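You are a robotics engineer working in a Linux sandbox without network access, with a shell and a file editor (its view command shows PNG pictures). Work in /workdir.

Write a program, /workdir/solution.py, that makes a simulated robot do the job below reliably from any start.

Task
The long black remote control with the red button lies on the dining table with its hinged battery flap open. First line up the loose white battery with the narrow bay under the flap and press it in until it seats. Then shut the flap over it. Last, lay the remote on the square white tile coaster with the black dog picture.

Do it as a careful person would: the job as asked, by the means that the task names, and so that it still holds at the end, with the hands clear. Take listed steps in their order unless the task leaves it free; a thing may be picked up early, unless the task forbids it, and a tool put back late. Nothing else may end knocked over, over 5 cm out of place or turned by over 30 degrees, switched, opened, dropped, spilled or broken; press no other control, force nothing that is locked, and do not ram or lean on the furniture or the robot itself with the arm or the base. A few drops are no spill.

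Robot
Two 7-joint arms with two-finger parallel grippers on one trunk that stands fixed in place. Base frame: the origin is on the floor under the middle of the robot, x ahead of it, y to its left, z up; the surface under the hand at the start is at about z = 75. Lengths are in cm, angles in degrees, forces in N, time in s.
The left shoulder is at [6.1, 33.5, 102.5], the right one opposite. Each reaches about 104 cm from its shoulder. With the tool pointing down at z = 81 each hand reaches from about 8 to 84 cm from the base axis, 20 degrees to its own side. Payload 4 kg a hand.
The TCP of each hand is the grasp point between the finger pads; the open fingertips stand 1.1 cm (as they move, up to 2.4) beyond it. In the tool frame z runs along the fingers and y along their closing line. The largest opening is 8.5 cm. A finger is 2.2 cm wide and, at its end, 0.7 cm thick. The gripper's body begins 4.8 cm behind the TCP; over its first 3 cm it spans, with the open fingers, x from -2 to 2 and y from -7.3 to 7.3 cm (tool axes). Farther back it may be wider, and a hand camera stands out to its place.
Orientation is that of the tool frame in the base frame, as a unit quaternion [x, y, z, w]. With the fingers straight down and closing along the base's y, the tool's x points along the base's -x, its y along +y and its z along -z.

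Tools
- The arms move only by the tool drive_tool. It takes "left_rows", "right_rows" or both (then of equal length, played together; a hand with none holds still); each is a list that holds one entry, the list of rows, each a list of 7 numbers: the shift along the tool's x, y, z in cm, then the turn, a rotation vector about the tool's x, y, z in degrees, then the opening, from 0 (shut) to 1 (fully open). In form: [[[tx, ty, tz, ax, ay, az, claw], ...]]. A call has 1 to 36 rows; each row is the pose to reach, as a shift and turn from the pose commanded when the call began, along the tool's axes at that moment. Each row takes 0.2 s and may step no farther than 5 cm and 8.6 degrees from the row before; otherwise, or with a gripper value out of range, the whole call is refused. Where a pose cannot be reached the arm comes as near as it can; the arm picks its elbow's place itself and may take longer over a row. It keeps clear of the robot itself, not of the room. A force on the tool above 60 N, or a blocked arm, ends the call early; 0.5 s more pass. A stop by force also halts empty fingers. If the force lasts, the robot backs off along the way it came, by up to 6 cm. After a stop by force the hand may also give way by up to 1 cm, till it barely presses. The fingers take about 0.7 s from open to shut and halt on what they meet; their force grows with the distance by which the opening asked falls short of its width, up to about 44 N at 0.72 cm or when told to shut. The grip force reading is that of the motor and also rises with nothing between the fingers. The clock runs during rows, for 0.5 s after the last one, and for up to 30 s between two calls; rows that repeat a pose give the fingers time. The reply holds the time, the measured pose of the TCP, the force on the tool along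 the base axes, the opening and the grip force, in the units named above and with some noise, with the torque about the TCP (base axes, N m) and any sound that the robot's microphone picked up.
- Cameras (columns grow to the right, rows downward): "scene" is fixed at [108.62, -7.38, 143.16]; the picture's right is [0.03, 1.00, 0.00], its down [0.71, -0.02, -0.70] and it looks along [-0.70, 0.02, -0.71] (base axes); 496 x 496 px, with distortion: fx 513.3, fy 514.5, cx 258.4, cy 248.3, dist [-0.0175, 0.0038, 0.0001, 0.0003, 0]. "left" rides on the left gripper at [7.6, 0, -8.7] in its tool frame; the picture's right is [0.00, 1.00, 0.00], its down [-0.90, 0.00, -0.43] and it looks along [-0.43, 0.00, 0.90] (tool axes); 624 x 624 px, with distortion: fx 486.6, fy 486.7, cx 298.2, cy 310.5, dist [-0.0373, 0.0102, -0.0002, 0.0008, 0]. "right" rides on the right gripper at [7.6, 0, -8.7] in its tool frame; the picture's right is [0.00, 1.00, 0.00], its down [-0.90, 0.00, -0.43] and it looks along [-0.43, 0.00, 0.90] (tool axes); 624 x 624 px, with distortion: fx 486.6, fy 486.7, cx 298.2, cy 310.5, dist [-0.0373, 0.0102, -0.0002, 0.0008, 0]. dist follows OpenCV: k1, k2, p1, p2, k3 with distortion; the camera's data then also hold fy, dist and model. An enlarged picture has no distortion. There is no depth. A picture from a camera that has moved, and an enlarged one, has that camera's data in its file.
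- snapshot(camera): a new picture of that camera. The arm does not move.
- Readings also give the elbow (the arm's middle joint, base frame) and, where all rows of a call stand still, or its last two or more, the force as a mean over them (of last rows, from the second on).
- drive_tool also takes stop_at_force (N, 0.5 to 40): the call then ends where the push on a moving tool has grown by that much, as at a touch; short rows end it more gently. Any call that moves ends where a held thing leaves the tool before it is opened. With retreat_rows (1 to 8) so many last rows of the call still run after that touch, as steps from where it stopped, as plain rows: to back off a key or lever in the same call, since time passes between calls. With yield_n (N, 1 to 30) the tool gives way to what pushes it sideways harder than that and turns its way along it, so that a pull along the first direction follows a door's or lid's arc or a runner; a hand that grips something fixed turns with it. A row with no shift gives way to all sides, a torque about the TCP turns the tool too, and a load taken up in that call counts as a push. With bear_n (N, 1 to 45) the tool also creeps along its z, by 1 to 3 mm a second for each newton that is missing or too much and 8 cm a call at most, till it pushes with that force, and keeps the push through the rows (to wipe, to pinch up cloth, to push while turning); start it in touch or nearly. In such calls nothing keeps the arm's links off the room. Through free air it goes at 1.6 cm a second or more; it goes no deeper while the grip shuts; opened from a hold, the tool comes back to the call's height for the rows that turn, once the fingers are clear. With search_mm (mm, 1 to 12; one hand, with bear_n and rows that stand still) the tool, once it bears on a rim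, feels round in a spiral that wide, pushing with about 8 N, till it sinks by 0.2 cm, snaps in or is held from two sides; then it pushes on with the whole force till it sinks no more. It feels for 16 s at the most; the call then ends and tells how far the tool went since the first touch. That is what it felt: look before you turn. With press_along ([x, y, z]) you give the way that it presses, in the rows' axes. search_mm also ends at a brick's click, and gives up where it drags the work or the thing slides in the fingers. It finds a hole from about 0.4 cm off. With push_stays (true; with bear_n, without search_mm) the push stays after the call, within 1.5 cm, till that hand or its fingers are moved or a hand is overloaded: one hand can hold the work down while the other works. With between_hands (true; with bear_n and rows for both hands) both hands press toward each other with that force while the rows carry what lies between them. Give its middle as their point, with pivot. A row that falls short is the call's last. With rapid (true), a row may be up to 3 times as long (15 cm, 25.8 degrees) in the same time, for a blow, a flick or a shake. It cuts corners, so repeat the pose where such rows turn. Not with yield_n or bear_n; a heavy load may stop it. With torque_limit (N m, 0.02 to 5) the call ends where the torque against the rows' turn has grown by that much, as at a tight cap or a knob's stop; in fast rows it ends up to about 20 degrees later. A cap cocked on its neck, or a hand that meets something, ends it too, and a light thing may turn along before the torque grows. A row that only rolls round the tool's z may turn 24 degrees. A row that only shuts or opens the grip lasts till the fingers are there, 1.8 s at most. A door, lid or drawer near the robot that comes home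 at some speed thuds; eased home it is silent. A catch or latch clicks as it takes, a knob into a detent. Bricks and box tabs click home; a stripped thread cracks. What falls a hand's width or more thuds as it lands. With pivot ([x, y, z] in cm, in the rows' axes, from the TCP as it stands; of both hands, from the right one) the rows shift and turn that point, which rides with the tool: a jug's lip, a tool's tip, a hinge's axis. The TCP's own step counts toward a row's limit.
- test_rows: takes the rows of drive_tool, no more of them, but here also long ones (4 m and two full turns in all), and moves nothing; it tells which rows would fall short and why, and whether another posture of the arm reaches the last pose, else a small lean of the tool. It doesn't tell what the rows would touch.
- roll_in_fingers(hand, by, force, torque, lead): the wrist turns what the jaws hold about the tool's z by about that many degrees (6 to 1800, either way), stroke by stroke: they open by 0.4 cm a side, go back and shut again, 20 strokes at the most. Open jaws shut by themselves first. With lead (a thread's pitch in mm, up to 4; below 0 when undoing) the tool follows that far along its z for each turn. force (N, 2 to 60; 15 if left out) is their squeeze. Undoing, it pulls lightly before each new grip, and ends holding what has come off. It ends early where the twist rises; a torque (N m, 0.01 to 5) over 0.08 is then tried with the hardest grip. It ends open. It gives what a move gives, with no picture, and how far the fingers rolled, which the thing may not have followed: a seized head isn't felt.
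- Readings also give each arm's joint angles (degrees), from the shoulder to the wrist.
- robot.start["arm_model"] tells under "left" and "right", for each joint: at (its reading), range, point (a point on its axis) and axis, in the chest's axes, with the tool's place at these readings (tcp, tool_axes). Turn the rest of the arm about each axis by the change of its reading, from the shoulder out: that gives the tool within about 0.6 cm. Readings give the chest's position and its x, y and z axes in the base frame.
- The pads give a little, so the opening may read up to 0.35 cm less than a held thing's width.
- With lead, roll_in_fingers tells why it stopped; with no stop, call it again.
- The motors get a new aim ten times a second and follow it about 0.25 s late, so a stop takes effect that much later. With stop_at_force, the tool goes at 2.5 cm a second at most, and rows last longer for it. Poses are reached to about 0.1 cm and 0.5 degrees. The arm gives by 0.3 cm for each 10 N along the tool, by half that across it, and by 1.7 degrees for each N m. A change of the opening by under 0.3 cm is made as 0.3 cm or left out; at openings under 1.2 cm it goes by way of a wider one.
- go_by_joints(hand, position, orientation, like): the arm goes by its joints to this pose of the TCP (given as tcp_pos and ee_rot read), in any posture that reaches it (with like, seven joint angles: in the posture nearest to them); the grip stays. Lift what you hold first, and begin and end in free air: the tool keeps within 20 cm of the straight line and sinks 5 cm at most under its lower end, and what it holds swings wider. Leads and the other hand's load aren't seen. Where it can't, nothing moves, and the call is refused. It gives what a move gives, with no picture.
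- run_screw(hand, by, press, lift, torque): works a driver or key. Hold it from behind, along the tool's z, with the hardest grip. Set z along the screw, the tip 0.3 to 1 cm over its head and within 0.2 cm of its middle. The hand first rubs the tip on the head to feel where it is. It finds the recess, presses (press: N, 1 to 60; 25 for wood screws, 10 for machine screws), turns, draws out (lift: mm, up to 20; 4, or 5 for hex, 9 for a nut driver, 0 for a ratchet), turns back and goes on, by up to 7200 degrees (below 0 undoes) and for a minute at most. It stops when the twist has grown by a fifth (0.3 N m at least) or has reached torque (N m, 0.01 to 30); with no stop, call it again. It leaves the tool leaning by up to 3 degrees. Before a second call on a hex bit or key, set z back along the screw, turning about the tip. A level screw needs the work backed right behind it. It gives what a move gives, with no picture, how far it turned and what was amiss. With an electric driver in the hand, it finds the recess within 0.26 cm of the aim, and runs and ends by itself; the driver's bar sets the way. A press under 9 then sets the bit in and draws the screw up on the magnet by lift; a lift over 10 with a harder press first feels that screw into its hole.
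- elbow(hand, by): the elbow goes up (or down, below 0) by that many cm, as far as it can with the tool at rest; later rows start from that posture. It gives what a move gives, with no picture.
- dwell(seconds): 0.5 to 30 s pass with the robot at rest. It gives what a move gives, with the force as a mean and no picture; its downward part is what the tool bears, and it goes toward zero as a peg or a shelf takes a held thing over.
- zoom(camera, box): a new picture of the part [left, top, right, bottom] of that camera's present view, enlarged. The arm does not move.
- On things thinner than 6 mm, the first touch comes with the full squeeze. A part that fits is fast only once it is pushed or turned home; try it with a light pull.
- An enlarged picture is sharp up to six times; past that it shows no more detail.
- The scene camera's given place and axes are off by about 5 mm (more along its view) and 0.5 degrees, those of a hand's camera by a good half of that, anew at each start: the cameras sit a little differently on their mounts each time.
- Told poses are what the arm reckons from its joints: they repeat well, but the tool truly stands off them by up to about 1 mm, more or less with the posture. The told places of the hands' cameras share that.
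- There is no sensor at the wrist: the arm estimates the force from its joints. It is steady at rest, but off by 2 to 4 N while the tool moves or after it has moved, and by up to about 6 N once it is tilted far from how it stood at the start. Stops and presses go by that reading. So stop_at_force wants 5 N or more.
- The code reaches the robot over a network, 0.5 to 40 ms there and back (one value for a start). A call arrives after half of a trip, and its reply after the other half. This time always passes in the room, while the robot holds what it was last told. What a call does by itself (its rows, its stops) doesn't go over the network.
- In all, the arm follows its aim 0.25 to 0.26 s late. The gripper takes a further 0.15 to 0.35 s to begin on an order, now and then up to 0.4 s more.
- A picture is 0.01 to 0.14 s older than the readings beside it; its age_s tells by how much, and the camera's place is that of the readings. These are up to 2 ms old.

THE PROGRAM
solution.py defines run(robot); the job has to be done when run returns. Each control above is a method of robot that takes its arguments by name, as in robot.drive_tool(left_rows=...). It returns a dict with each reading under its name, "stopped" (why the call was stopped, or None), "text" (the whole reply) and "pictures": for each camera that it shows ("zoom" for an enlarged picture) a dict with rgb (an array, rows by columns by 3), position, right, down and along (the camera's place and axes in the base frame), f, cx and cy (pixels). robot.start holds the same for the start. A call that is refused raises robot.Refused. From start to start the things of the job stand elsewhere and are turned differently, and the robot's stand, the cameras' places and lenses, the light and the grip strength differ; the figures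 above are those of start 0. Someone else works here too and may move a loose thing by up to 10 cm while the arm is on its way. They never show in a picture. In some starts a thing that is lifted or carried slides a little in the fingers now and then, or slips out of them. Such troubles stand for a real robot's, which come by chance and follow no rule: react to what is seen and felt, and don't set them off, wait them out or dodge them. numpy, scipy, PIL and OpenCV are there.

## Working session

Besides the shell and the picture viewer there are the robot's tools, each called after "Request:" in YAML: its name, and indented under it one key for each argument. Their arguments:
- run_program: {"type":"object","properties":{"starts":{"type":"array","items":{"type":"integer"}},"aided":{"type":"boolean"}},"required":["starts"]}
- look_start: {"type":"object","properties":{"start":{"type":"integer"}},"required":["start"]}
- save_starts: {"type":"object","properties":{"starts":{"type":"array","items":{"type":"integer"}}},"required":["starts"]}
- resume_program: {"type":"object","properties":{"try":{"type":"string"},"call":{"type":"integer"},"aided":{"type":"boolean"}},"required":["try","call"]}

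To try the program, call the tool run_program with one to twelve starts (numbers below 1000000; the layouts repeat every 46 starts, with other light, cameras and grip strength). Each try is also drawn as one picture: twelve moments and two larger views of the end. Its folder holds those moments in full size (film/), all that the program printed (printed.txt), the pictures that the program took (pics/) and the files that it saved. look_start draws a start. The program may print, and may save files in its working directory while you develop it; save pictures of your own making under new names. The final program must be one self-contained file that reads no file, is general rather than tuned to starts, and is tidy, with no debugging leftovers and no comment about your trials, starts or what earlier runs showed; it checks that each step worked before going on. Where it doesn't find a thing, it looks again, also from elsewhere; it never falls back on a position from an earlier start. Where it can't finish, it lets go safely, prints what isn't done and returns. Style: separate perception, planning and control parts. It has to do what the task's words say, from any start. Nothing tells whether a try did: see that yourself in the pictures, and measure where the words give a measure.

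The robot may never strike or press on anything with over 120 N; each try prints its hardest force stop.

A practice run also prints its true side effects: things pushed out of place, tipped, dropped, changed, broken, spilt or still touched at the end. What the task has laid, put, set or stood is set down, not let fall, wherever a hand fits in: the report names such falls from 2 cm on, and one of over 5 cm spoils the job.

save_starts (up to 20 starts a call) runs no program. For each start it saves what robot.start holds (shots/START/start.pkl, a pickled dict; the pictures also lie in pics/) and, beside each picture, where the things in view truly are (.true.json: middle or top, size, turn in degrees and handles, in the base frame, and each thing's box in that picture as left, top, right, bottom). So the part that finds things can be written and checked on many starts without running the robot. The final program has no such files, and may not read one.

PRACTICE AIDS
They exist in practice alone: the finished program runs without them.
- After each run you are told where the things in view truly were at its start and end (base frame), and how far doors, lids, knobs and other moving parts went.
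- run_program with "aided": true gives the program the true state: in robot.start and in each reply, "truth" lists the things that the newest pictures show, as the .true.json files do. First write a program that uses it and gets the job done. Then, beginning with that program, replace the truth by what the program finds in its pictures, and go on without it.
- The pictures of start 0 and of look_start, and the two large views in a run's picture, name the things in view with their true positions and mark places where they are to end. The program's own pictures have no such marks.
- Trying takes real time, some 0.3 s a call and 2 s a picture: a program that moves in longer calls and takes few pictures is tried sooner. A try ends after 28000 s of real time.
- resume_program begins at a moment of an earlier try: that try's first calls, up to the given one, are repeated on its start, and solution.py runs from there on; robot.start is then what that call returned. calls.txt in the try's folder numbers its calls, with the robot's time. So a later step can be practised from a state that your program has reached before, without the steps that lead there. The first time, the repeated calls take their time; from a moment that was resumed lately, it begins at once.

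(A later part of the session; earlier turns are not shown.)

```bash
cd /workdir && cat src/b_see.py
```

```text
# ======================================================================================
# Perception
# ======================================================================================

CELL = 0.25                              # size of a pixel in a top view
AREA_X, AREA_Y = (35.0, 110.0), (-65.0, 65.0)
CLUTTER_TOP = 16.0                       # how high over the table other things are looked for
FLAP_GUESSES = (FLAP_OPEN, 75.0, 35.0, 0.0)
COMPASS = np.array([cosd(np.arange(0, 180, 15)), sind(np.arange(0, 180, 15))])


class View:
    """One picture with its camera. For a hand's camera: also the tool's pose, its opening and the mount."""

    def __init__(self, picture, tool=None, gap=None, mount=None):
        self.rgb = picture["rgb"]
        self.origin = np.asarray(picture["position"], float) if mount is None else carry(tool, mount)
        self.axes = np.array([picture["right"], picture["down"], picture["along"]], float)
        self.focal = np.array([picture["f"], picture.get("fy", picture["f"])], float)
        self.centre = np.array([picture["cx"], picture["cy"]], float)
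        self.lens = np.zeros(5) if picture.get("dist") is None else np.asarray(picture["dist"], float)
        self.tool, self.gap = tool, gap
        self.slack = 1.0 if mount is None else 0.3      # how far a thing may be from where it shows
        palm = box((-2.2, 2.2), (-3.8, 3.8), (-8.0, -4.8))
        self.hidden = self.cover([] if tool is None else placed(finger_shape(gap) + [palm], tool),
                                 margin=0.6 if mount is None else 0.08)

    def depth(self, points):
        return np.maximum((np.asarray(points) - self.origin) @ self.axes[2], 0.3)

    def project(self, points):
        x, y = np.moveaxis((np.asarray(points) - self.origin) @ self.axes[:2].T, -1, 0) / self.depth(points)
        k1, k2, p1, p2, k3 = self.lens
        r2 = np.minimum(x * x + y * y, 1.5)
        gain = 1 + r2 * (k1 + r2 * (k2 + r2 * k3))
        bent = np.stack([x * gain + 2 * p1 * x * y + p2 * (r2 + 2 * x * x),
                         y * gain + 2 * p2 * x * y + p1 * (r2 + 2 * y * y)], -1)
        return bent * self.focal + self.centre

    def scale(self, points):
        """Pixels per cm at these points."""
        return self.focal[0] / self.depth(points)

    def cover(self, shape, margin):
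        """Mask of the pixels that a shape, grown by margin, covers."""
        mask = np.zeros(self.rgb.shape[:2], np.uint8)
        for part in shape:
            outline = cv2.convexHull(np.clip(self.project(part), -20000, 20000).astype(np.int32))
            cv2.fillConvexPoly(mask, outline, 1)
            cv2.polylines(mask, [outline], True, 1, int(2 * margin * self.scale(part).min()) + 1)
        return mask.astype(np.float32)

    def sees(self, points, hidden=None):
        blind = self.hidden if hidden is None else np.maximum(self.hidden, hidden)
        return sample(blind, self.project(points), outside=1.0) == 0

    def at(self, image, points):
        return sample(image, self.project(points))

    @cached_property
    def log_rgb(self):
        return np.log(cv2.GaussianBlur(self.rgb.astype(np.float32), (0, 0), 0.9) + 8.0)

    @cached_property
    def warmth(self):
        """High on wood, lit or in shadow; near zero on black and white things."""
        return self.log_rgb[..., 0] - self.log_rgb[..., 2]

    @cached_property
    def blackness(self):
        return -self.warmth - 0.35 * self.log_rgb[..., 0]

    @cached_property
    def whiteness(self):
        return self.log_rgb[..., 2]

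    @cached_property
    def hue(self):
        return self.log_rgb[..., 0] - self.log_rgb[..., 1]

    @cached_property
    def table_tint(self):
        """The warmth and the hue of the bare table in this picture."""
        grid = table_grid(0.0, 1.0)
        grid = grid[self.sees(grid)]
        warmth = self.at(self.warmth, grid)
        if np.sum(warmth > 0.7) < 10:
            return np.inf, 0.0
        level = max(np.percentile(warmth, 70), 0.8)
        return level, np.median(self.at(self.hue, grid)[warmth > min(level, warmth.max()) - 0.2])

    @cached_property
    def wood(self):
        """Mask of the pixels that show bare table."""
        warmth, hue = self.table_tint
        wood = (self.warmth > warmth - 0.35) & (np.abs(self.hue - hue) < 0.3) & (self.hidden == 0)
        return cv2.morphologyEx(wood.astype(np.float32), cv2.MORPH_OPEN, np.ones((5, 5)))

    @cached_property
    def redness(self):
        red, green, blue = np.moveaxis(self.log_rgb, -1, 0)
        return red - green - 0.6 * np.maximum(green - blue, 0)


def sample(image, pixels, outside=None):
    """Image values at real-valued pixel places, in any array shape."""
    flat = np.asarray(pixels).reshape(-1, 2)
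    border = {"mode": "nearest"} if outside is None else {"mode": "constant", "cval": outside}
    return ndimage.map_coordinates(image, flat[:, ::-1].T, order=1, **border).reshape(np.shape(pixels)[:-1])


def table_grid(height, cell=CELL):
    x, y = np.meshgrid(np.arange(*AREA_X, cell), np.arange(*AREA_Y, cell), indexing="ij")
    return np.stack([x, y, np.full_like(x, TABLE_Z + height)], -1)


# ---- fitting a shape's outline to the edges in a picture -----------------------------

@dataclass
class Fit:
    values: np.ndarray
    match: float                         # share of the visible outline that lies on an edge, the worst way round
    seen: float                          # share of the outline that is visible

    @property
    def quality(self):
        return self.match * self.seen ** 0.3


def outline_points(view, shape, spacing):
    """Points on a shape's outline, as weights of two corners each, with their outward normals."""
    polygons, first, second, share, normals, owner = [], [], [], [], [], []
    offset = 0
    for index, part in enumerate(shape):
        pixels = view.project(part)
        ring = cv2.convexHull(pixels.astype(np.float32), returnPoints=False)[:, 0]
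        ahead = np.roll(ring, -1)
        edges = pixels[ahead] - pixels[ring]
        lengths = np.maximum(np.linalg.norm(edges, axis=1), 1e-6)
        outward = np.c_[edges[:, 1], -edges[:, 0]] / lengths[:, None]
        polygons.append((outward, np.sum(outward * pixels[ring], axis=1)))
        ends = np.cumsum(lengths)
        count = int(np.clip(ends[-1] / (spacing * view.scale(part).mean()), 4, 400))
        walk = (np.arange(count) + 0.5) * ends[-1] / count
        edge = np.searchsorted(ends, walk)
        first.append(ring[edge] + offset)
        second.append(ahead[edge] + offset)
        share.append(1 - (ends[edge] - walk) / lengths[edge])
        normals.append(outward[edge])
        owner.append(np.full(count, index))
        offset += len(part)
    first, second, share, normals, owner = map(np.concatenate, (first, second, share, normals, owner))
    corners = np.vstack(shape)
    points = corners[first] + share[:, None] * (corners[second] - corners[first])
    beside = view.project(points) + normals * (0.15 * view.scale(points))[:, None]
    free = np.ones(len(points), bool)
    for index, (outward, limits) in enumerate(polygons):
        free &= (owner == index) | np.any(beside @ outward.T > limits, axis=1)
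    return first[free], second[free], share[free, None], normals[free]


def find_edges(image, blind, pixels, normals, reach, either_way):
    """Along each normal: where the image falls off (or, either way, changes) most near the pixel, and by how much."""
    steps = np.arange(-np.ceil(reach.max()) - 3, np.ceil(reach.max()) + 4)
    places = pixels[:, None] + normals[:, None] * steps[:, None]
    profile, unseen = sample(image, places), sample(blind, places, outside=1.0) > 0
    fall = profile[:, :-4] + profile[:, 1:-3] - profile[:, 3:-1] - profile[:, 4:]
    fall = np.where(unseen[:, :-4] | unseen[:, 4:], 0.0, np.abs(fall) if either_way else fall / 2)
    steps = steps[2:-2]
    score = np.minimum(fall, 0.5 + 0.3 * fall) * np.exp(-0.5 * (steps / reach[:, None]) ** 2)
    peak = (fall[:, 1:-1] >= fall[:, :-2]) & (fall[:, 1:-1] >= fall[:, 2:]) & (np.abs(steps[1:-1]) <= reach[:, None])
    best = np.argmax(np.where(peak, score[:, 1:-1], -1.0), axis=1) + 1
    rows = np.arange(len(pixels))
    before, top, after = (fall[rows, best + k] for k in (-1, 0, 1))
    fine = np.clip(0.5 * (after - before) / np.maximum(2 * top - before - after, 1e-6), -0.5, 0.5)
    return steps[best] + fine, np.where(peak[rows, best - 1], top, 0.0)


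def fit_outline(view, image, shape_of, guess, doubt, reach, hidden=None, spacing=0.3, either_way=False):
    """Adjust the values behind shape_of until the shape's outline runs where the image falls off.

    doubt says how far each value may be off, reach how far (cm) to search for edges at first.
    """
    guess, doubt = np.array(guess, float), np.array(doubt, float)
    values, fit = guess.copy(), Fit(guess, 0.0, 0.0)
    blind = view.hidden if hidden is None else np.maximum(view.hidden, hidden)
    for width in np.geomspace(reach, 0.15, 4).repeat(2):
        first, second, share, normals = outline_points(view, shape_of(values), spacing)

        def points_at(trial):
            corners = np.vstack(shape_of(trial))
            return corners[first] + share * (corners[second] - corners[first])

        points = points_at(values)
        pixels, scale, seen = view.project(points), view.scale(points), view.sees(points, blind)
        if seen.sum() < 8:
            return Fit(values, 0.0, 0.0)
        span = np.maximum(width * scale, 2.5)
        offset, contrast = find_edges(image, blind, pixels, normals, span, either_way)
        slopes = np.stack([np.sum((view.project(points_at(values + nudge)) - pixels) * normals, axis=1) / 0.01
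                           for nudge in np.diag(0.01 * doubt)], axis=1) / scale[:, None]
        trust = seen * np.clip(contrast / 0.25, 0, 1) ** 2
        step = np.zeros(len(values))
        for _ in range(4):
            miss = (offset / scale - slopes @ step) / (0.3 * span / scale)
            weight = trust / (1 + miss ** 2) / (0.3 * span / scale) ** 2
            step = np.linalg.solve(slopes.T @ (slopes * weight[:, None]) + np.eye(len(values)),
                                   slopes.T @ (weight * offset / scale) - (values - guess) / doubt)
        values = values + step * doubt
        on_edge = (contrast > 0.12) & (np.abs(offset - slopes @ step * scale) < np.maximum(0.1 * scale, 1.5))
        facing = np.abs(normals[seen] @ COMPASS) ** 3
        fit = Fit(values, float(np.min(on_edge[seen] @ facing / (facing.sum(axis=0) + 0.5))), float(seen.mean()))
    return fit


def fit_thing(view, thing, reach, doubt=None, hidden=None, either_way=False):
    """Refine the fields of a thing that doubt names. Returns the thing and its fit."""
    doubt = doubt or {"x": 2.0, "y": 2.0, "yaw": 20.0}
    image = view.blackness if isinstance(thing, Remote) else view.whiteness

    def changed(values):
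        return replace(thing, **dict(zip(doubt, map(float, values))))

    fit = fit_outline(view, image, lambda values: changed(values).shape, [getattr(thing, name) for name in doubt],
                      list(doubt.values()), reach, hidden, 0.15 if isinstance(thing, Battery) else 0.3, either_way)
    return changed(fit.values), fit


def camera_mount(view):
    """Where a hand's camera truly sits in the tool frame, judged by the open pads; None if they are not clear."""
    view.hidden = view.cover(placed(finger_shape(view.gap)[2:], view.tool), margin=0.1)
    light = cv2.GaussianBlur(view.rgb[..., 0].astype(np.float32), (0, 0), 0.9)
    fit = fit_outline(view, -2 * light / light.mean(), lambda off: placed(pad_shape(view.gap), view.tool @ frame(-off)),
                      np.zeros(3), (0.5, 0.5, 0.5), 0.8, spacing=0.08)
    return carry(inverse(view.tool), view.origin) + fit.values if fit.match > 0.6 else None


# ---- finding the three things ----------------------------------------------------------

def peaks(score, radius, count):
    """Indices of the highest local maxima of a map."""
    top = (score == ndimage.maximum_filter(score, size=2 * radius + 1)) & (score > 0)
    spots = np.argwhere(top)
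    return spots[np.argsort(-score[top])[:count]]


def bright_rectangles(view, length, width, height, hidden, count):
    """Likely places (x, y, yaw) of a bright rectangle that lies at this height over the table."""
    grid = table_grid(height)
    white = cv2.GaussianBlur(view.at(view.whiteness, grid), (0, 0), 0.8)
    seen = cv2.erode(view.sees(grid, hidden).astype(np.float32), np.ones((3, 3)))
    rise = np.stack(np.gradient(white))
    rise *= seen / np.maximum(np.linalg.norm(rise, axis=0), 0.12)
    size = int(np.hypot(length, width) / 2 / CELL) + 2
    yaws = np.arange(0, 90 if length == width else 180, 7.5)
    scores = []
    for yaw in yaws:
        kernel = np.zeros((2, 2 * size + 1, 2 * size + 1), np.float32)
        for side, (out, span) in enumerate([(length, width), (width, length)] * 2):
            normal, along = (np.array([cosd(a), sind(a)]) for a in (yaw + 90 * side, yaw + 90 * side + 90))
            for step in np.arange(-span / 2 + CELL / 2, span / 2, CELL):
                i, j = np.round((normal * out / 2 + along * step) / CELL).astype(int) + size
                kernel[:, i, j] -= normal * CELL / (2 * (length + width))
        scores.append(sum(cv2.filter2D(rise[k], -1, kernel[k], borderType=cv2.BORDER_CONSTANT) for k in (0, 1)))
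    best = np.max(scores, axis=0)
    return [(*grid[i, j, :2], yaws[np.argmax([score[i, j] for score in scores])])
            for i, j in peaks(best - 0.2, 8, count)]


def patch(pose, xs, ys, z, count=9):
    """A grid of points on a level rectangle in a thing's frame."""
    return carry(pose, box(np.linspace(*xs, count), np.linspace(*ys, count), (z,)))


REMOTE_FACE = np.vstack([patch(np.eye(4), (-3, 3), (-3.3, 5.0), 2.0), patch(np.eye(4), (-3, 3), (-8.2, -4.5), 0.4, 5)])


def looks_white(view, inside, around, hidden):
    """Are the points inside brighter in blue and less warm than those around them?"""
    inside, around = inside[view.sees(inside, hidden)], around[view.sees(around, hidden)]
    if len(inside) < 10 or len(around) < 10:
        return False
    return (np.percentile(view.at(view.whiteness, inside), 60) > np.percentile(view.at(view.whiteness, around), 40) + 0.4
            and np.median(view.at(view.warmth, inside)) < 0.65)


def is_battery(view, battery, fit, hidden=None):
    inside = patch(battery.pose, (-2.0, 2.0), (-0.25, 0.25), 0.2)
    around = patch(battery.pose, (-4.0, 4.0), (-2.5, 2.5), -BATTERY_RADIUS)
    return fit.match > 0.7 and fit.seen > 0.55 and looks_white(view, inside, around, hidden)


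def is_coaster(view, coaster, fit, hidden=None):
    inside = patch(coaster.pose, (-4.3, 4.3), (-4.3, 4.3), COASTER_HEIGHT, 15)
    if fit.match < 0.65 or fit.seen < 0.3 or not looks_white(view, inside, patch(coaster.pose, (-9, 9), (-9, 9), 0), hidden):
        return False
    middle = patch(coaster.pose, (-2.5, 2.5), (-2.5, 2.5), COASTER_HEIGHT, 15)
    seen = view.sees(middle, hidden)
    white = np.percentile(view.at(view.whiteness, inside[view.sees(inside, hidden)]), 70)
    return seen.mean() < 0.7 or np.mean(view.at(view.whiteness, middle[seen]) < white - 0.25) > 0.1


def bare_share(view, remote):
    """How much of the remote's face shows bare table instead."""
    face = carry(remote.pose, REMOTE_FACE)
    face = face[view.sees(face, view.cover(remote.shape[-2:], 0.2) if remote.flap > 25 else None)]
    return np.sum(view.at(view.wood, face)) / max(len(face), 10)


def is_remote(view, remote, fit, least_match=0.45):
    return fit.match > least_match and fit.seen > 0.25 and bare_share(view, remote) <= 0.1


def battery_candidates(view, hidden):
    for x, y, yaw in bright_rectangles(view, BATTERY_LENGTH, 2 * BATTERY_RADIUS, BATTERY_RADIUS, hidden, 5):
        battery, fit = fit_thing(view, Battery(x, y, yaw), 0.6, hidden=hidden)
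        if is_battery(view, battery, fit, hidden):
            yield battery, fit


def coaster_candidates(view, hidden, expected=None):
    guesses = [Coaster(*place) for place in bright_rectangles(view, COASTER_SIDE, COASTER_SIDE, COASTER_HEIGHT, hidden, 4)]
    for guess in guesses + ([expected] if expected else []):
        coaster, fit = fit_thing(view, guess, 1.0 + view.slack, hidden=hidden)
        if is_coaster(view, coaster, fit, hidden):
            yield coaster, fit


def remote_candidates(view, base=0.0):
    """Start from small red spots, find the way the black body runs from there, then fit its outline."""
    grid = table_grid(base + RED_BUTTON[2])
    red = view.at(view.redness, grid) * view.sees(grid)
    spots = cv2.GaussianBlur(red, (0, 0), 2.0) - cv2.GaussianBlur(red, (0, 0), 6.0)
    yaws = np.arange(0.0, 360.0, 5.0)
    for i, j in peaks(spots - 0.12, 8, 4):
        guesses = [Remote(*(grid[i, j] - carry(turn(Z, yaw), RED_BUTTON))[:2], yaw, 0.0, base) for yaw in yaws]
        points = np.array([carry(guess.pose, REMOTE_FACE) for guess in guesses])
        black = np.where(view.sees(points), np.clip(view.at(view.blackness, points), -2.4, -1.7), -2.0).mean(axis=1)
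        crests = np.flatnonzero(black == ndimage.maximum_filter1d(black, 9, mode="wrap"))
        for k, flap in itertools.product(crests[np.argsort(-black[crests])[:2]], FLAP_GUESSES):
            remote, fit = fit_remote(view, replace(guesses[k], flap=flap), 1.2)
            if is_remote(view, remote, fit) and np.linalg.norm(carry(remote.pose, RED_BUTTON) - grid[i, j]) < 1.2:
                yield remote, fit


def fit_remote(view, remote, reach):
    found, fit = fit_thing(view, remote, reach, {"x": 2.0, "y": 2.0, "yaw": 20.0, "flap": 5.0})
    return replace(found, flap=float(np.clip(found.flap, 0.0, 125.0))), fit


def refind_remote(view, remote, hidden=None):
    """The remote's exact pose in a close view, if it still lies about where it did."""
    found, fit = fit_thing(view, remote, 0.9, {"x": 1.0, "y": 1.0, "yaw": 0.2, "flap": 0.5}, hidden)
    if not is_remote(view, found, fit, least_match=0.3) or apart(found, remote) > 1.5:
        raise Trouble("the remote control is not where it was")
    return found


def refind_battery(view, battery):
    """The battery's exact pose in a close view, if it still lies about where it did."""
    found, fit = fit_thing(view, battery, 1.2)
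    if not is_battery(view, found, fit):                 # in a lamp's glare the table is as bright as the battery
        found, fit = fit_thing(view, battery, 0.7, either_way=True)
    if fit.match < 0.7 or view.at(view.warmth, found.pose[:3, 3]) > 0.65 or apart(found, battery) > 1.8:
        raise Trouble("the battery is not where it was")
    return found


def battery_in_bay(view, remote):
    """Does a close view show the battery lying lengthwise in the bay?"""
    x, y, z = carry(remote.pose, SEAT)
    seated = Battery(x, y, remote.yaw, z - TABLE_Z - BATTERY_RADIUS)
    found, fit = fit_thing(view, seated, 0.8, {"x": 1.0, "y": 1.0, "yaw": 10.0, "base": 0.4})
    u, v, _ = carry(inverse(seated.pose), found.pose[:3, 3])
    return fit.match > 0.45 and fit.seen > 0.4 and abs(u) < 0.7 and abs(v) < 1.0 and abs(wrap(found.yaw - remote.yaw)) < 15


def with_polarity(view, battery):
    """The battery turned so that its x points to the plus end, judged by the end that faces the camera."""
    if carry(inverse(battery.pose), view.origin)[0] < 0:
        battery = replace(battery, yaw=wrap(battery.yaw + 180))
    return battery if nub_contrast(view, battery) > 0.5 else replace(battery, yaw=wrap(battery.yaw + 180))


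def nub_contrast(view, battery):
    """How much the middle of the end toward the battery's x stands out from the rest of that end."""
    def colour(radii, out):
        ring = [[BATTERY_LENGTH / 2 + out, r * cosd(a), r * sind(a)] for r in radii for a in range(0, 360, 30)]
        return np.stack([view.at(view.log_rgb[..., k], carry(battery.pose, ring)) for k in range(3)], -1)

    face = np.median(colour((0.42, 0.52), 0.0), axis=0)
    return float(np.percentile(np.linalg.norm(colour((0.05, 0.12, 0.2), 0.06) - face, axis=1), 70))


def battery_in_hand(view, grasp):
    """Refine the held battery's pose in the tool frame. The pads leave it free only in their own plane."""
    def pose_of(values):
        return frame((values[0], 0.0, values[1])) @ grasp @ frame(axis=inverse(grasp)[:3, 1], angle=values[2])

    def shape_of(values):
        return placed(BATTERY_SHAPE, view.tool @ pose_of(values))

    blue = np.exp(view.whiteness)
    image = 2.5 * blue / np.median(view.at(blue, np.vstack(shape_of(np.zeros(3))) * 0.8 + 0.2 * carry(view.tool, grasp[:3, 3])))
    fit = fit_outline(view, image, shape_of, np.zeros(3), (0.8, 0.005, 0.1), 0.5, spacing=0.08)
    if fit.match < 0.85:
        fits = [fit_outline(view, image, shape_of, (slid, 0.0, 0.0), (0.8, 0.25, 6.0), 0.7, spacing=0.08)
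                for slid in (0.0, -0.8, 0.8)]
        fit = max(fits + [fit], key=lambda fit: fit.match)
    return pose_of(fit.values), fit


# ---- the table and what else stands on it ----------------------------------------------

def table_inland(views):
    """Map, in cells of 1 cm, of how far each place lies inside the table's edge."""
    grid = table_grid(0.0, 1.0)
    bare = np.any([view.sees(grid) & (view.at(view.wood, grid) > 0.5) & (view.at(view.warmth, grid) > view.table_tint[0] - 0.2)
                   for view in views if view.tool is not None], axis=0)
    labels, count = ndimage.label(ndimage.binary_opening(bare, np.ones((5, 5))))
    top = np.zeros(bare.shape, np.uint8)
    if count:
        largest = labels == np.argmax(np.bincount(labels.ravel())[1:]) + 1
        cv2.fillConvexPoly(top, cv2.convexHull(np.argwhere(largest)[:, ::-1].astype(np.int32)), 1)
    return ndimage.distance_transform_edt(top) - ndimage.distance_transform_edt(1 - top)


def on_map(chart, points):
    return sample(chart, (np.asarray(points)[..., :2] - (AREA_X[0], AREA_Y[0]))[..., ::-1])


def find_clutter(views, inland, things):
    """Points filling all else on the table: the space that no view sees through, built up from the table."""
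    grid = table_grid(0.0, 1.0)[inland > 2.0]
    space = grid + np.arange(0.5, CLUTTER_TOP)[:, None, None] * Z
    clear, foreign = np.zeros((2,) + space.shape[:2], bool)
    for view in views:
        pixels, wood = view.project(space), view.wood
        shrink = 2 * int(0.6 * view.slack * view.scale(grid).mean()) + 1
        known = view.cover([part for thing in things for part in thing.shape], view.slack + 0.5)
        clear |= sample(cv2.erode(wood, np.ones((shrink, shrink))), pixels, outside=0.0) > 0.5
        if view.tool is not None:
            foreign |= view.sees(space, known) & (sample(wood, pixels) < 0.5)
    solid = np.logical_and.accumulate(~clear, axis=0) & np.logical_or.accumulate(foreign[::-1], axis=0)[::-1]
    return space[solid & foreign[0]]


@dataclass(frozen=True)
class Scene:
    remote: Remote
    battery: Battery                     # None once it is in the bay
    coaster: Coaster
    clutter: np.ndarray
    inland: np.ndarray

    @property
    def on_coaster(self):
        return apart(self.remote, self.coaster) < 1.5


def most_likely(views, candidates, inland, near=None):
    """The best fit on the table in any of the views; of look-alikes, rather the one near another thing."""
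    found = [(fit.quality - 0.25 * view.slack - (0.004 * apart(thing, near) if near else 0.0), thing)
             for view in views for thing, fit in candidates(view) if on_map(inland, thing.pose[:3, 3]) > -4.0]
    return max(found, key=lambda entry: entry[0])[1] if found else None


def find_remote(views, inland, base=0.0):
    """The best fit of the remote; the flap's angle is the one that suits all views together."""
    remote = most_likely(views, lambda view: remote_candidates(view, base), inland)
    if remote is None:
        return None
    trials = [[(view, *fit_remote(view, replace(remote, flap=flap), 0.6 + view.slack)) for view in views]
              for flap in FLAP_GUESSES]
    fits = max(trials, key=lambda trial: sum(fit.match * fit.seen for _, _, fit in trial))
    return max(fits, key=lambda entry: entry[2].quality - 0.25 * entry[0].slack)[1]


def read_scene(views, battery_loose, earlier=None):
    """The scene that these views show together. Raises Trouble where a thing is missing."""
    inland = table_inland(views)
    remote = find_remote(views, inland)
    if remote is None:
        raise Trouble("the remote control is not in sight")
    coaster = most_likely(views, lambda view: coaster_candidates(view, view.cover(remote.shape, view.slack),
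                                                                 earlier and earlier.coaster), inland)
    if coaster is None:
        raise Trouble("the coaster is not in sight")
    if lies_over(carry(remote.pose, REMOTE_FACE), coaster).any():
        remote = find_remote(views, inland, COASTER_HEIGHT) or remote
    battery = None
    if battery_loose:
        battery = most_likely(views, lambda view: battery_candidates(view, view.cover(coaster.shape, view.slack)),
                              inland, near=remote)
        if battery is None:
            raise Trouble("the battery is not in sight")
    things = [thing for thing in (remote, battery, coaster) if thing]
    return Scene(remote, battery, coaster, find_clutter(views, inland, things), inland)
```

```bash
cd /workdir && cat src/c_plan.py
```

```text
# ======================================================================================
# Planning
# ======================================================================================

APPROACH = 9.0                           # a grip is looked at from this far back along the fingers
LEAST_ROOM, AMPLE_ROOM = 0.6, 2.5        # clearance that is needed, and that is enough
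EASY = 0.8                               # most strain at a place of our own choosing
BATTERY_BITE = 0.3                       # how far the fingertips go below the battery's axis
BAY_LEAN = 15.0                          # the hand leans away from the open flap by this much
BATTERY_IN_BAY = frame(SEAT, X, BAY_LEAN)
BATTERY_BY_BAY = shifted(BATTERY_IN_BAY, (0.0, -2.2, 2.8))


class Arm:
    """What an arm can reach, from its model."""

    def __init__(self, start, name):
        model = start["arm_model"][name]
        shoulder, elbow, wrist = np.array(model["point"])[[1, 3, 5]]
        self.name = name
        self.shoulder = np.asarray(start["chest position"]) + shoulder @ np.asarray(start["chest axes"])
        self.upper, self.fore, self.hand = (np.linalg.norm(b - a) for a, b in
                                            ((shoulder, elbow), (elbow, wrist), (wrist, model["tcp"])))
        self.span = self.upper + self.fore - 1.5
        self.roll_sign = -np.sign(np.dot(model["axis"][6], np.asarray(model["tool_axes"])[2]))

    def to_wrist(self, tools):
        return tools[..., :3, 3] - self.hand * tools[..., :3, 2] - self.shoulder

    def azimuth(self, tools):
        line = self.to_wrist(tools)
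        return np.degrees(np.arctan2(line[..., 1], line[..., 0]))

    def roll(self, tools):
        """How far the hand is rolled from having its camera on the far side; about what the last joint reads."""
        x, z = tools[..., :3, 0], tools[..., :3, 2]
        level = x + x[..., 2:] / (1 - z[..., 2:]) * (z - Z)
        return wrap(np.degrees(np.arctan2(level[..., 1], level[..., 0])) - self.azimuth(tools))

    def heading(self, tools):
        return self.azimuth(tools) + self.roll(tools)

    def strain(self, tools):
        """0 for a comfortable pose, 1 at the limit of the arm's stretch, roll, wrist bend or reach across the body."""
        line = self.to_wrist(tools)
        stretch = np.linalg.norm(line, axis=-1)
        fold = np.arccos(np.clip((stretch ** 2 + self.fore ** 2 - self.upper ** 2) / (2 * stretch * self.fore), -1, 1))
        pitch, azimuth = np.arcsin(line[..., 2] / stretch) - fold, np.radians(self.azimuth(tools))
        forearm = np.stack([np.cos(pitch) * np.cos(azimuth), np.cos(pitch) * np.sin(azimuth), np.sin(pitch)], -1)
        bend = np.degrees(np.arccos(np.clip(np.sum(forearm * tools[..., :3, 2], axis=-1), -1, 1)))
        across = -np.sign(self.shoulder[1]) * np.degrees(azimuth)
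        return np.maximum(0.0, np.max([1 + (stretch - self.span) / 8, (40 - stretch) / 10, (across - 25) / 45,
                                       (np.abs(self.roll(tools)) - 70) / 70, (bend - 80) / 25], axis=0))

    def within_reach(self, tool):
        """The pose drawn in toward the shoulder as far as needed."""
        line = self.to_wrist(tool)
        excess = max(0.0, 1 - np.sqrt(self.span ** 2 - line[2] ** 2) / np.hypot(*line[:2]))
        return shifted(tool, -excess * line * (1, 1, 0))

    def blend(self, a, b, shares, turned=None, roll=None):
        """Poses part way from a to b, turning the way round that the wrist allows."""
        first = self.azimuth(a) + (self.roll(a) if roll is None else roll)
        last = self.heading(b)
        swing_a, swing_b = (Rotation.from_matrix(pointing(0, heading)[:3, :3].T @ tool[:3, :3]).as_rotvec(degrees=True)
                            for tool, heading in ((a, first), (b, last)))
        return [pointing(a[:3, 3] + share * (b[:3, 3] - a[:3, 3]), first + part * (last - first))
                @ turn(swing_a + part * (swing_b - swing_a), 1.0)
                for share, part in zip(shares, shares if turned is None else turned)]

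    def path(self, waypoints, step, angle, roll=None):
        """Poses through the waypoints, after the first, at most step cm and about angle degrees apart."""
        poses = []
        for a, b in zip(waypoints, waypoints[1:]):
            probe = [a] + self.blend(a, b, np.arange(1, 9) / 8, roll=roll)
            swept = 8 * max(turned_by(p, q) for p, q in zip(probe, probe[1:]))
            count = max(1, int(np.ceil(max(np.linalg.norm(b[:3, 3] - a[:3, 3]) / step, swept / angle))))
            poses += self.blend(a, b, np.arange(1, count + 1) / count, roll=roll)
            roll = None
        return poses


def turned_by(a, b):
    return np.degrees(np.arccos(np.clip((np.trace(a[:3, :3].T @ b[:3, :3]) - 1) / 2, -1, 1)))


@lru_cache(maxsize=None)
def gripper_cloud(gap):
    parts = gripper_shape(gap)
    return np.vstack([cloud(parts[:6], 0.4), cloud(parts[6:], 1.0)])


def nearest(tree, points, radius=0.0):
    """Least clearance, up to AMPLE_ROOM, between the points and balls of this radius round those of a tree."""
    far = AMPLE_ROOM + radius
    if tree.n:
        points = points[np.all((points > tree.mins - far) & (points < tree.maxes + far), axis=1)]
    if not tree.n or not len(points):
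        return AMPLE_ROOM
    return min(far, tree.query(points, distance_upper_bound=far)[0].min()) - radius


def cramped(room):
    """Cost of a small clearance."""
    return (1 - room / AMPLE_ROOM) ** 2 * 2


# ---- ways to hold and press the things -------------------------------------------------

@dataclass(frozen=True, eq=False)
class Grip:
    name: tuple
    hold: np.ndarray                     # the tool in the thing's frame
    opening: float
    width: float
    lift: float                          # how high the thing is carried; 0 to drag it
    cost: float


def body_grips(flap):
    """Across the remote's width, upright or slanted from either end, wherever the flap leaves room."""
    own = cKDTree(cloud(remote_shape(flap), 0.3))
    for along, heading, tilt in itertools.product((1.0, 3.0, 5.0, 6.5, -2.3), (90, -90), (0, 15, 30, 42, 54)):
        hold = backed(pointing((0.0, along, 0.35 + 1.1 * sind(tilt)), heading, tilt), fingertip(REMOTE_WIDTH))
        hand = np.vstack([carry(backed(hold, back), gripper_cloud(FULL_GAP)) for back in (-0.45, 1.5, 3.5, 6.0)])
        if nearest(own, hand[np.abs(hand[:, 0]) < 4.1]) > 0.8:
            yield Grip(("body", along, heading, tilt), hold, FULL_GAP, REMOTE_WIDTH, 2.5,
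                       0.06 * abs(along - 1.0) + 0.012 * tilt)


def flap_grips(flap):
    """A pinch on the open flap's side, to draw in a remote whose body is out of reach."""
    for side, slant in itertools.product((1, -1), (25, 35, 45) if flap > 100 else ()):
        hold = np.eye(4)
        fingers, closing = np.array([side * sind(slant), cosd(slant), 0.0]), -side * Z
        hold[:3] = np.c_[np.cross(closing, fingers), closing, fingers, (-1.5 * side, -3.2, -0.75)]
        yield Grip(("flap", side, slant), backed(flap_frame(flap) @ hold, fingertip(1.7)), 4.3, 1.7, 0.0, 1.5)


@lru_cache(maxsize=None)
def remote_grips(flap):
    return [*body_grips(flap), *flap_grips(flap)]


def battery_grip(heading, tilt=0):
    """Upright grips across the battery suit the bay; slanted ones and those on its ends only serve to fetch it."""
    width = BATTERY_LENGTH if heading % 180 else 2 * BATTERY_RADIUS
    bite = BATTERY_BITE + (0.08 if tilt or heading % 180 else 0.0)
    hold = pointing(0, heading, tilt) @ frame((0.7 * sind(tilt), 0.0, bite - fingertip(width)))
    return Grip(("battery", heading, tilt), hold, width + 1.4, width, 1.5, 0.02 * tilt + 0.1 * width)


def end_look(end, out, heading, tilt):
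    """The open hand in the battery's frame, with its camera this far out from the middle and looking down at one end."""
    hold = turn(Z, end) @ pointing((out, 0.0, 19.0), heading, tilt) @ frame(-CAMERA)
    return Grip(("look", end, out, heading, tilt), hold, FULL_GAP, 0.0, 0.0, 0.03 * (14 - out) + 0.004 * tilt)


END_LOOKS = [end_look(end, out, *way) for end in (0, 180) for out in (8, 11, 14) for way in ((0, 0), (180, 45), (180, 60))]
UPRIGHT_GRIPS = [battery_grip(heading) for heading in (0, 180)]
BATTERY_GRIPS = [battery_grip(heading, tilt) for heading in (0, 90, 180, 270) for tilt in (0, 20, 35, 50)]


def flap_push(angle, heading):
    """The shut hand in the remote's frame, with the edge of its fingertips on the flap at this angle."""
    return backed(pointing(carry(flap_frame(angle), (0.0, -4.2, 0.0)) + (0.0, 1.1, 0.1), heading), fingertip(0.0))


def behind_flap(heading):
    return backed(pointing((0.0, 2.0, 5.8), heading), fingertip(0.0))


def battery_push(height, heading):
    """The shut hand in the remote's frame, with its fingertips at this height over the bay."""
    return backed(pointing((0.0, SEAT[1] - 0.2, height), heading), fingertip(0.0))


def pressing_poses(heading):
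    return np.array([shifted(behind_flap(heading), 5 * Z), behind_flap(heading), flap_push(60, heading),
                     flap_push(0, heading), battery_push(1.8, heading), battery_push(10.0, heading)])


def bay_poses(grip):
    return np.array([BATTERY_BY_BAY @ grip.hold, BATTERY_IN_BAY @ grip.hold, backed(BATTERY_IN_BAY @ grip.hold, 6.0)])


# ---- choosing the hand, the grip, the place and the way --------------------------------

def shortlist(goals, costs):
    """Indices of some of the cheapest goals, and of the cheapest in each patch of the table."""
    order = [k for k in np.argsort(costs) if np.isfinite(costs[k])]
    patches = {}
    for k in order:
        patches.setdefault((goals[k].x // 8, goals[k].y // 8, goals[k].yaw // 120), k)
    return sorted({*order[:21:3], *list(patches.values())[:25]})


@dataclass(frozen=True)
class Plan:
    arm: Arm
    grip: Grip
    route: list                          # tool poses from the grip on
    goal: object = None                  # the thing as it is to lie


class Planner:
    """Plans for one scene. Each kind of plan comes as a series, the cheapest first."""

    def __init__(self, arms, scene, blame, padding):
        """blame holds what speaks against each arm and grip; padding is added round the other things on the table."""
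        self.arms, self.scene, self.blame, self.padding = arms, scene, blame, padding
        things = {"remote": scene.remote, "battery": scene.battery, "coaster": scene.coaster}
        self.trees = {name: cKDTree(cloud(thing.shape, 0.4) if thing else np.zeros((0, 3))) for name, thing in things.items()}
        self.trees["clutter"] = cKDTree(scene.clutter)

    def room(self, tool, points, ignore):
        """Clearance of points that ride with the tool, from all but the things named."""
        points = carry(tool, points)
        return min(nearest(tree, points, self.padding if name == "clutter" else 0.0)
                   for name, tree in self.trees.items() if name not in ignore)

    def hand_room(self, tool, gap, ignore):
        """Clearance of the hand on its way down to a pose."""
        way = [backed(tool, back) for back in (0, 2, 5, APPROACH)] + [shifted(backed(tool, APPROACH), 5 * Z)]
        return min(self.room(pose, gripper_cloud(gap), ignore) for pose in way)

    def grasps(self, thing, grips, ignore):
        """(cost, arm, grip) for each grip that an arm can take on the thing as it lies."""
        options = []
        for arm, grip in itertools.product(self.arms, grips):
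            tool = thing.pose @ grip.hold
            strain = arm.strain(np.array([tool, backed(tool, 4.0)])).max()
            blame = self.blame[arm.name, grip.name]
            room = self.hand_room(tool, grip.opening, ignore) if strain <= 1 and blame < 1 else 0.0
            if room >= LEAST_ROOM:
                options.append((grip.cost + strain ** 2 + cramped(room) + blame, arm, grip))
        return sorted(options, key=lambda option: option[0])

    def route(self, arm, start, end, lifts, points, ignore):
        """A low way between two tool poses: straight if that is clear, else round or over. (cost, poses) or None."""
        line = (end[:3, 3] - start[:3, 3]) * (1, 1, 0)
        sideways = np.cross(Z, line) / max(np.linalg.norm(line), 1e-6)
        bends = [(0.5, 0.5, 0), (0.6, 0.0, 0), (1.0, 0.0, 0), (0.4, 1.0, 0)]
        bends += [(share, turned, side * aside) for aside in (6, 12, 18) for side in (1, -1)
                  for share, turned in ((0.5, 0.5), (0.8, 1.0), (0.3, 0.0))]
        best = None
        for lift, (share, turned, aside) in itertools.product(lifts, bends):
            cost = 0.25 * (lift - lifts[0]) + 0.03 * abs(aside) + 0.1 * abs(share - turned)
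            if best and cost >= best[0] - 0.05:
                continue
            first, last = (shifted(pose, max(0.0, start[2, 3] + lift - pose[2, 3]) * Z) for pose in (start, end))
            middle = shifted(arm.blend(first, last, [share], [turned])[0], aside * sideways)
            poses = arm.path([first, middle, last, end], 2.0, 12.0)
            if arm.strain(np.array(poses)).max() > 1.03 or on_map(self.scene.inland, middle[:3, 3]) < 2.0 and aside:
                continue
            rooms = np.array(list(itertools.takewhile(lambda room: room >= LEAST_ROOM,
                                                      (self.room(pose, points, ignore) for pose in poses))))
            cost += 0.15 * cramped(rooms).sum()
            if len(rooms) == len(poses) and (best is None or cost < best[0]):
                best = cost, [start, first, middle, last, end]
        return best

    def transfers(self, name, thing, grips, goals, costs):
        """Plans that carry a thing to one of the goals."""
        poses = np.array([goal.pose for goal in goals]).reshape(-1, 4, 4)
        options = []
        for cost, arm, grip in self.grasps(thing, grips, {name}):
            start, ends = thing.pose @ grip.hold, poses @ grip.hold
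            strain = arm.strain(ends)
            effort = (np.linalg.norm(poses[:, :2, 3] - thing.pose[:2, 3], axis=1) * 0.015
                      + np.abs(arm.heading(ends) - arm.heading(start)) * 0.003) * (1 if grip.lift else 3)
            total = np.where(strain <= 1, cost + costs + strain ** 2 + effort, np.inf)
            options += [(total[k], arm, grip, goals[k]) for k in shortlist(goals, total)]
        plans = []
        for cost, arm, grip, goal in sorted(options, key=lambda option: option[0])[:150]:
            while plans and plans[0][0] < cost + 0.3:
                yield plans.pop(0)[1]
            ignore = {name, "coaster"} if goal.base or thing.base else {name}
            end = goal.pose @ grip.hold
            if self.hand_room(end, grip.opening, ignore) < LEAST_ROOM:
                continue
            load = carry(inverse(thing.pose @ grip.hold), self.trees[name].data)
            lift = grip.lift + max(0.0, goal.base - thing.base)
            way = self.route(arm, thing.pose @ grip.hold, end, (lift, lift + 2.0) if grip.lift else (0.0,),
                             np.vstack([gripper_cloud(grip.width), load]), ignore)
            if way:
                plans = sorted(plans + [(cost + way[0], Plan(arm, grip, way[1], goal))], key=lambda entry: entry[0])
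        yield from (plan for _, plan in plans)

    def picks(self, grips):
        """The grasps on the battery that there would be with the remote out of the way."""
        return self.grasps(self.scene.battery, grips, {"battery", "remote"})

    def battery_looks(self):
        """Plans that bring a hand's camera to where it sees an end of the battery."""
        battery = self.scene.battery
        for _, arm, grip in self.grasps(battery, END_LOOKS, {"battery"}):
            tool = battery.pose @ grip.hold
            sight = np.linspace(carry(tool, CAMERA), battery.pose[:3, 3], 60)[:-7]
            if self.room(np.eye(4), sight, {"battery", "coaster"}) > 0.5:
                yield Plan(arm, grip, [tool])

    def supported(self, remote):
        """Does the remote lie flat on the table, with table under the places that get pressed?"""
        return remote.base == 0 and on_map(self.scene.inland, carry(remote.pose, SEAT - 2 * Y)) > 0.5

    def insertions(self):
        """Plans that take the battery to the bay, with its plus end to the plus contact."""
        remote, battery = self.scene.remote, self.scene.battery
        if not self.supported(remote) or nearest(self.trees["coaster"], self.trees["remote"].data) < 0.3:
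            return
        for _, arm, grip in self.grasps(battery, UPRIGHT_GRIPS, {"battery"}):
            if self.bay_is_free(remote, arm, grip):
                start, (beside, seated, _) = battery.pose @ grip.hold, remote.pose @ bay_poses(grip)
                load = carry(inverse(grip.hold), cloud(BATTERY_SHAPE))
                way = self.route(arm, start, beside, (grip.lift, 3.2, 6.0, 9.0),
                                 np.vstack([gripper_cloud(grip.width), load]), {"battery"})
                if way:
                    yield Plan(arm, grip, way[1] + [seated])

    def bay_is_free(self, remote, arm, grip):
        tools = remote.pose @ bay_poses(grip)
        return arm.strain(tools).max() <= 1 and all(
            self.room(tool, gripper_cloud(2.2), {"battery", "remote"}) >= LEAST_ROOM for tool in tools[:3])

    def presses(self, remote=None):
        """Plans that bring a shut hand upright over the bay and the flap."""
        remote = remote or self.scene.remote
        options = []
        for arm, heading in itertools.product(self.arms if self.supported(remote) else (), (90, -90)):
            tools, grip = remote.pose @ pressing_poses(heading), Grip(("press", heading), behind_flap(heading), 0, 0, 0, 0)
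            strain, blame = arm.strain(tools).max(), self.blame[arm.name, grip.name]
            room = min(self.room(tool, gripper_cloud(0.0), {"battery", "remote", "coaster"}) for tool in tools)
            if strain <= 1 and blame < 1 and room >= LEAST_ROOM:
                options.append((strain + blame, Plan(arm, grip, list(tools), heading)))
        return [plan for _, plan in sorted(options, key=lambda option: option[0])]

    def layings(self):
        """Plans that lay the remote on the middle of the coaster."""
        remote, goals = self.scene.remote, self.on_coaster()
        grips = [grip for grip in remote_grips(round(remote.flap, -1)) if grip.lift]
        return self.transfers("remote", remote, grips, goals, np.zeros(len(goals)))

    def on_coaster(self):
        coaster = self.scene.coaster
        return [replace(self.scene.remote, x=coaster.x, y=coaster.y, yaw=yaw, base=COASTER_HEIGHT) for yaw in range(0, 360, 10)]

    def free_places(self, thing, outline, margins, yaw_step):
        """New places on the bare table for a thing with this outline, with a cost for lying near anything."""
        grid = table_grid(0.5, 1.0)
        room = self.scene.inland - 2.0
        for name, margin in margins.items():
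            if self.trees[name].n:
                flat = cKDTree(self.trees[name].data[:, :2])
                room = np.minimum(room, flat.query(grid[..., :2], distance_upper_bound=20.0)[0].clip(0, 20) - margin)
        spots = grid[::2, ::2][room[::2, ::2] > 0]
        spots = spots[np.min([np.linalg.norm(spots - arm.shoulder, axis=1) - arm.span for arm in self.arms], axis=0) < 12]
        goals, costs = [], []
        for yaw in range(0, 360, yaw_step):
            least = on_map(room, spots[:, None] + carry(turn(Z, yaw), outline)).min(axis=1)
            if abs(wrap(yaw - thing.yaw)) < 20:
                least[np.hypot(spots[:, 0] - thing.x, spots[:, 1] - thing.y) < 4] = 0
            goals += [replace(thing, x=x, y=y, yaw=yaw, base=0.0) for x, y, _ in spots[least > 0]]
            costs += list(0.1 * np.maximum(0, 4 - least[least > 0]))
        return goals, np.array(costs)

    def remote_moves(self, to_insert, to_shut):
        """Plans that move the remote to where the steps still to come can be done, or else nearer to there."""
        remote, battery = self.scene.remote, self.scene.battery
        outline = patch(np.eye(4), (-REMOTE_WIDTH / 2, REMOTE_WIDTH / 2), (-REMOTE_LENGTH / 2, REMOTE_LENGTH / 2), 0, 5)
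        goals, costs = self.free_places(remote, outline, {"clutter": 4.0, "battery": 5.0, "coaster": 2.5}, 15)
        poses = np.array([goal.pose for goal in goals]).reshape(-1, 1, 4, 4)

        def least_strain(choices):
            strain = np.min([arm.strain(poses @ holds).max(axis=1) + cost for arm, holds, cost in choices]
                            or [np.zeros(len(goals))], axis=0)
            return np.where(strain <= EASY, strain ** 2, 3 + np.minimum(strain, 4) / 2)

        ends = np.array([goal.pose for goal in self.on_coaster()])
        finals = [(arm, grip.hold[None], grip.cost) for arm, grip in itertools.product(self.arms, remote_grips(0))
                  if grip.cost < 0.5 and arm.strain(ends @ grip.hold).min() <= EASY]
        costs = costs + least_strain(finals) * (0.5 if to_shut else 1.0)
        if to_shut:
            costs += least_strain([(arm, pressing_poses(heading)[[0, 3]], 0.0) for arm in self.arms for heading in (90, -90)])
        if to_insert:
            costs += least_strain([(arm, bay_poses(grip), 0.0) for _, arm, grip in self.picks(UPRIGHT_GRIPS)])
            bays = poses[:, 0] @ BATTERY_BY_BAY
            toward = (battery.pose[:3, 3] - bays[:, :3, 3]) * (1, 1, 0)
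            costs += 0.025 * np.linalg.norm(toward, axis=1) + 0.03 * np.maximum(0, np.sum(toward * poses[:, 0, :3, 1], axis=1))
        return self.transfers("remote", remote, remote_grips(round(remote.flap / 3) * 3), goals, costs)

    def battery_moves(self):
        """Plans that move the battery to where an upright hand can take it."""
        battery = self.scene.battery
        outline = patch(np.eye(4), (-2.5, 2.5), (-0.7, 0.7), 0, 2)
        goals, costs = self.free_places(battery, outline, {"clutter": 7.0, "remote": 6.0, "coaster": 4.0}, 30)
        poses = np.array([goal.pose for goal in goals]).reshape(-1, 4, 4)
        strain = np.min([arm.strain(poses @ grip.hold) for arm in self.arms for grip in UPRIGHT_GRIPS], axis=0)
        return self.transfers("battery", battery, BATTERY_GRIPS, goals, np.where(strain <= EASY, costs + strain, np.inf))
```

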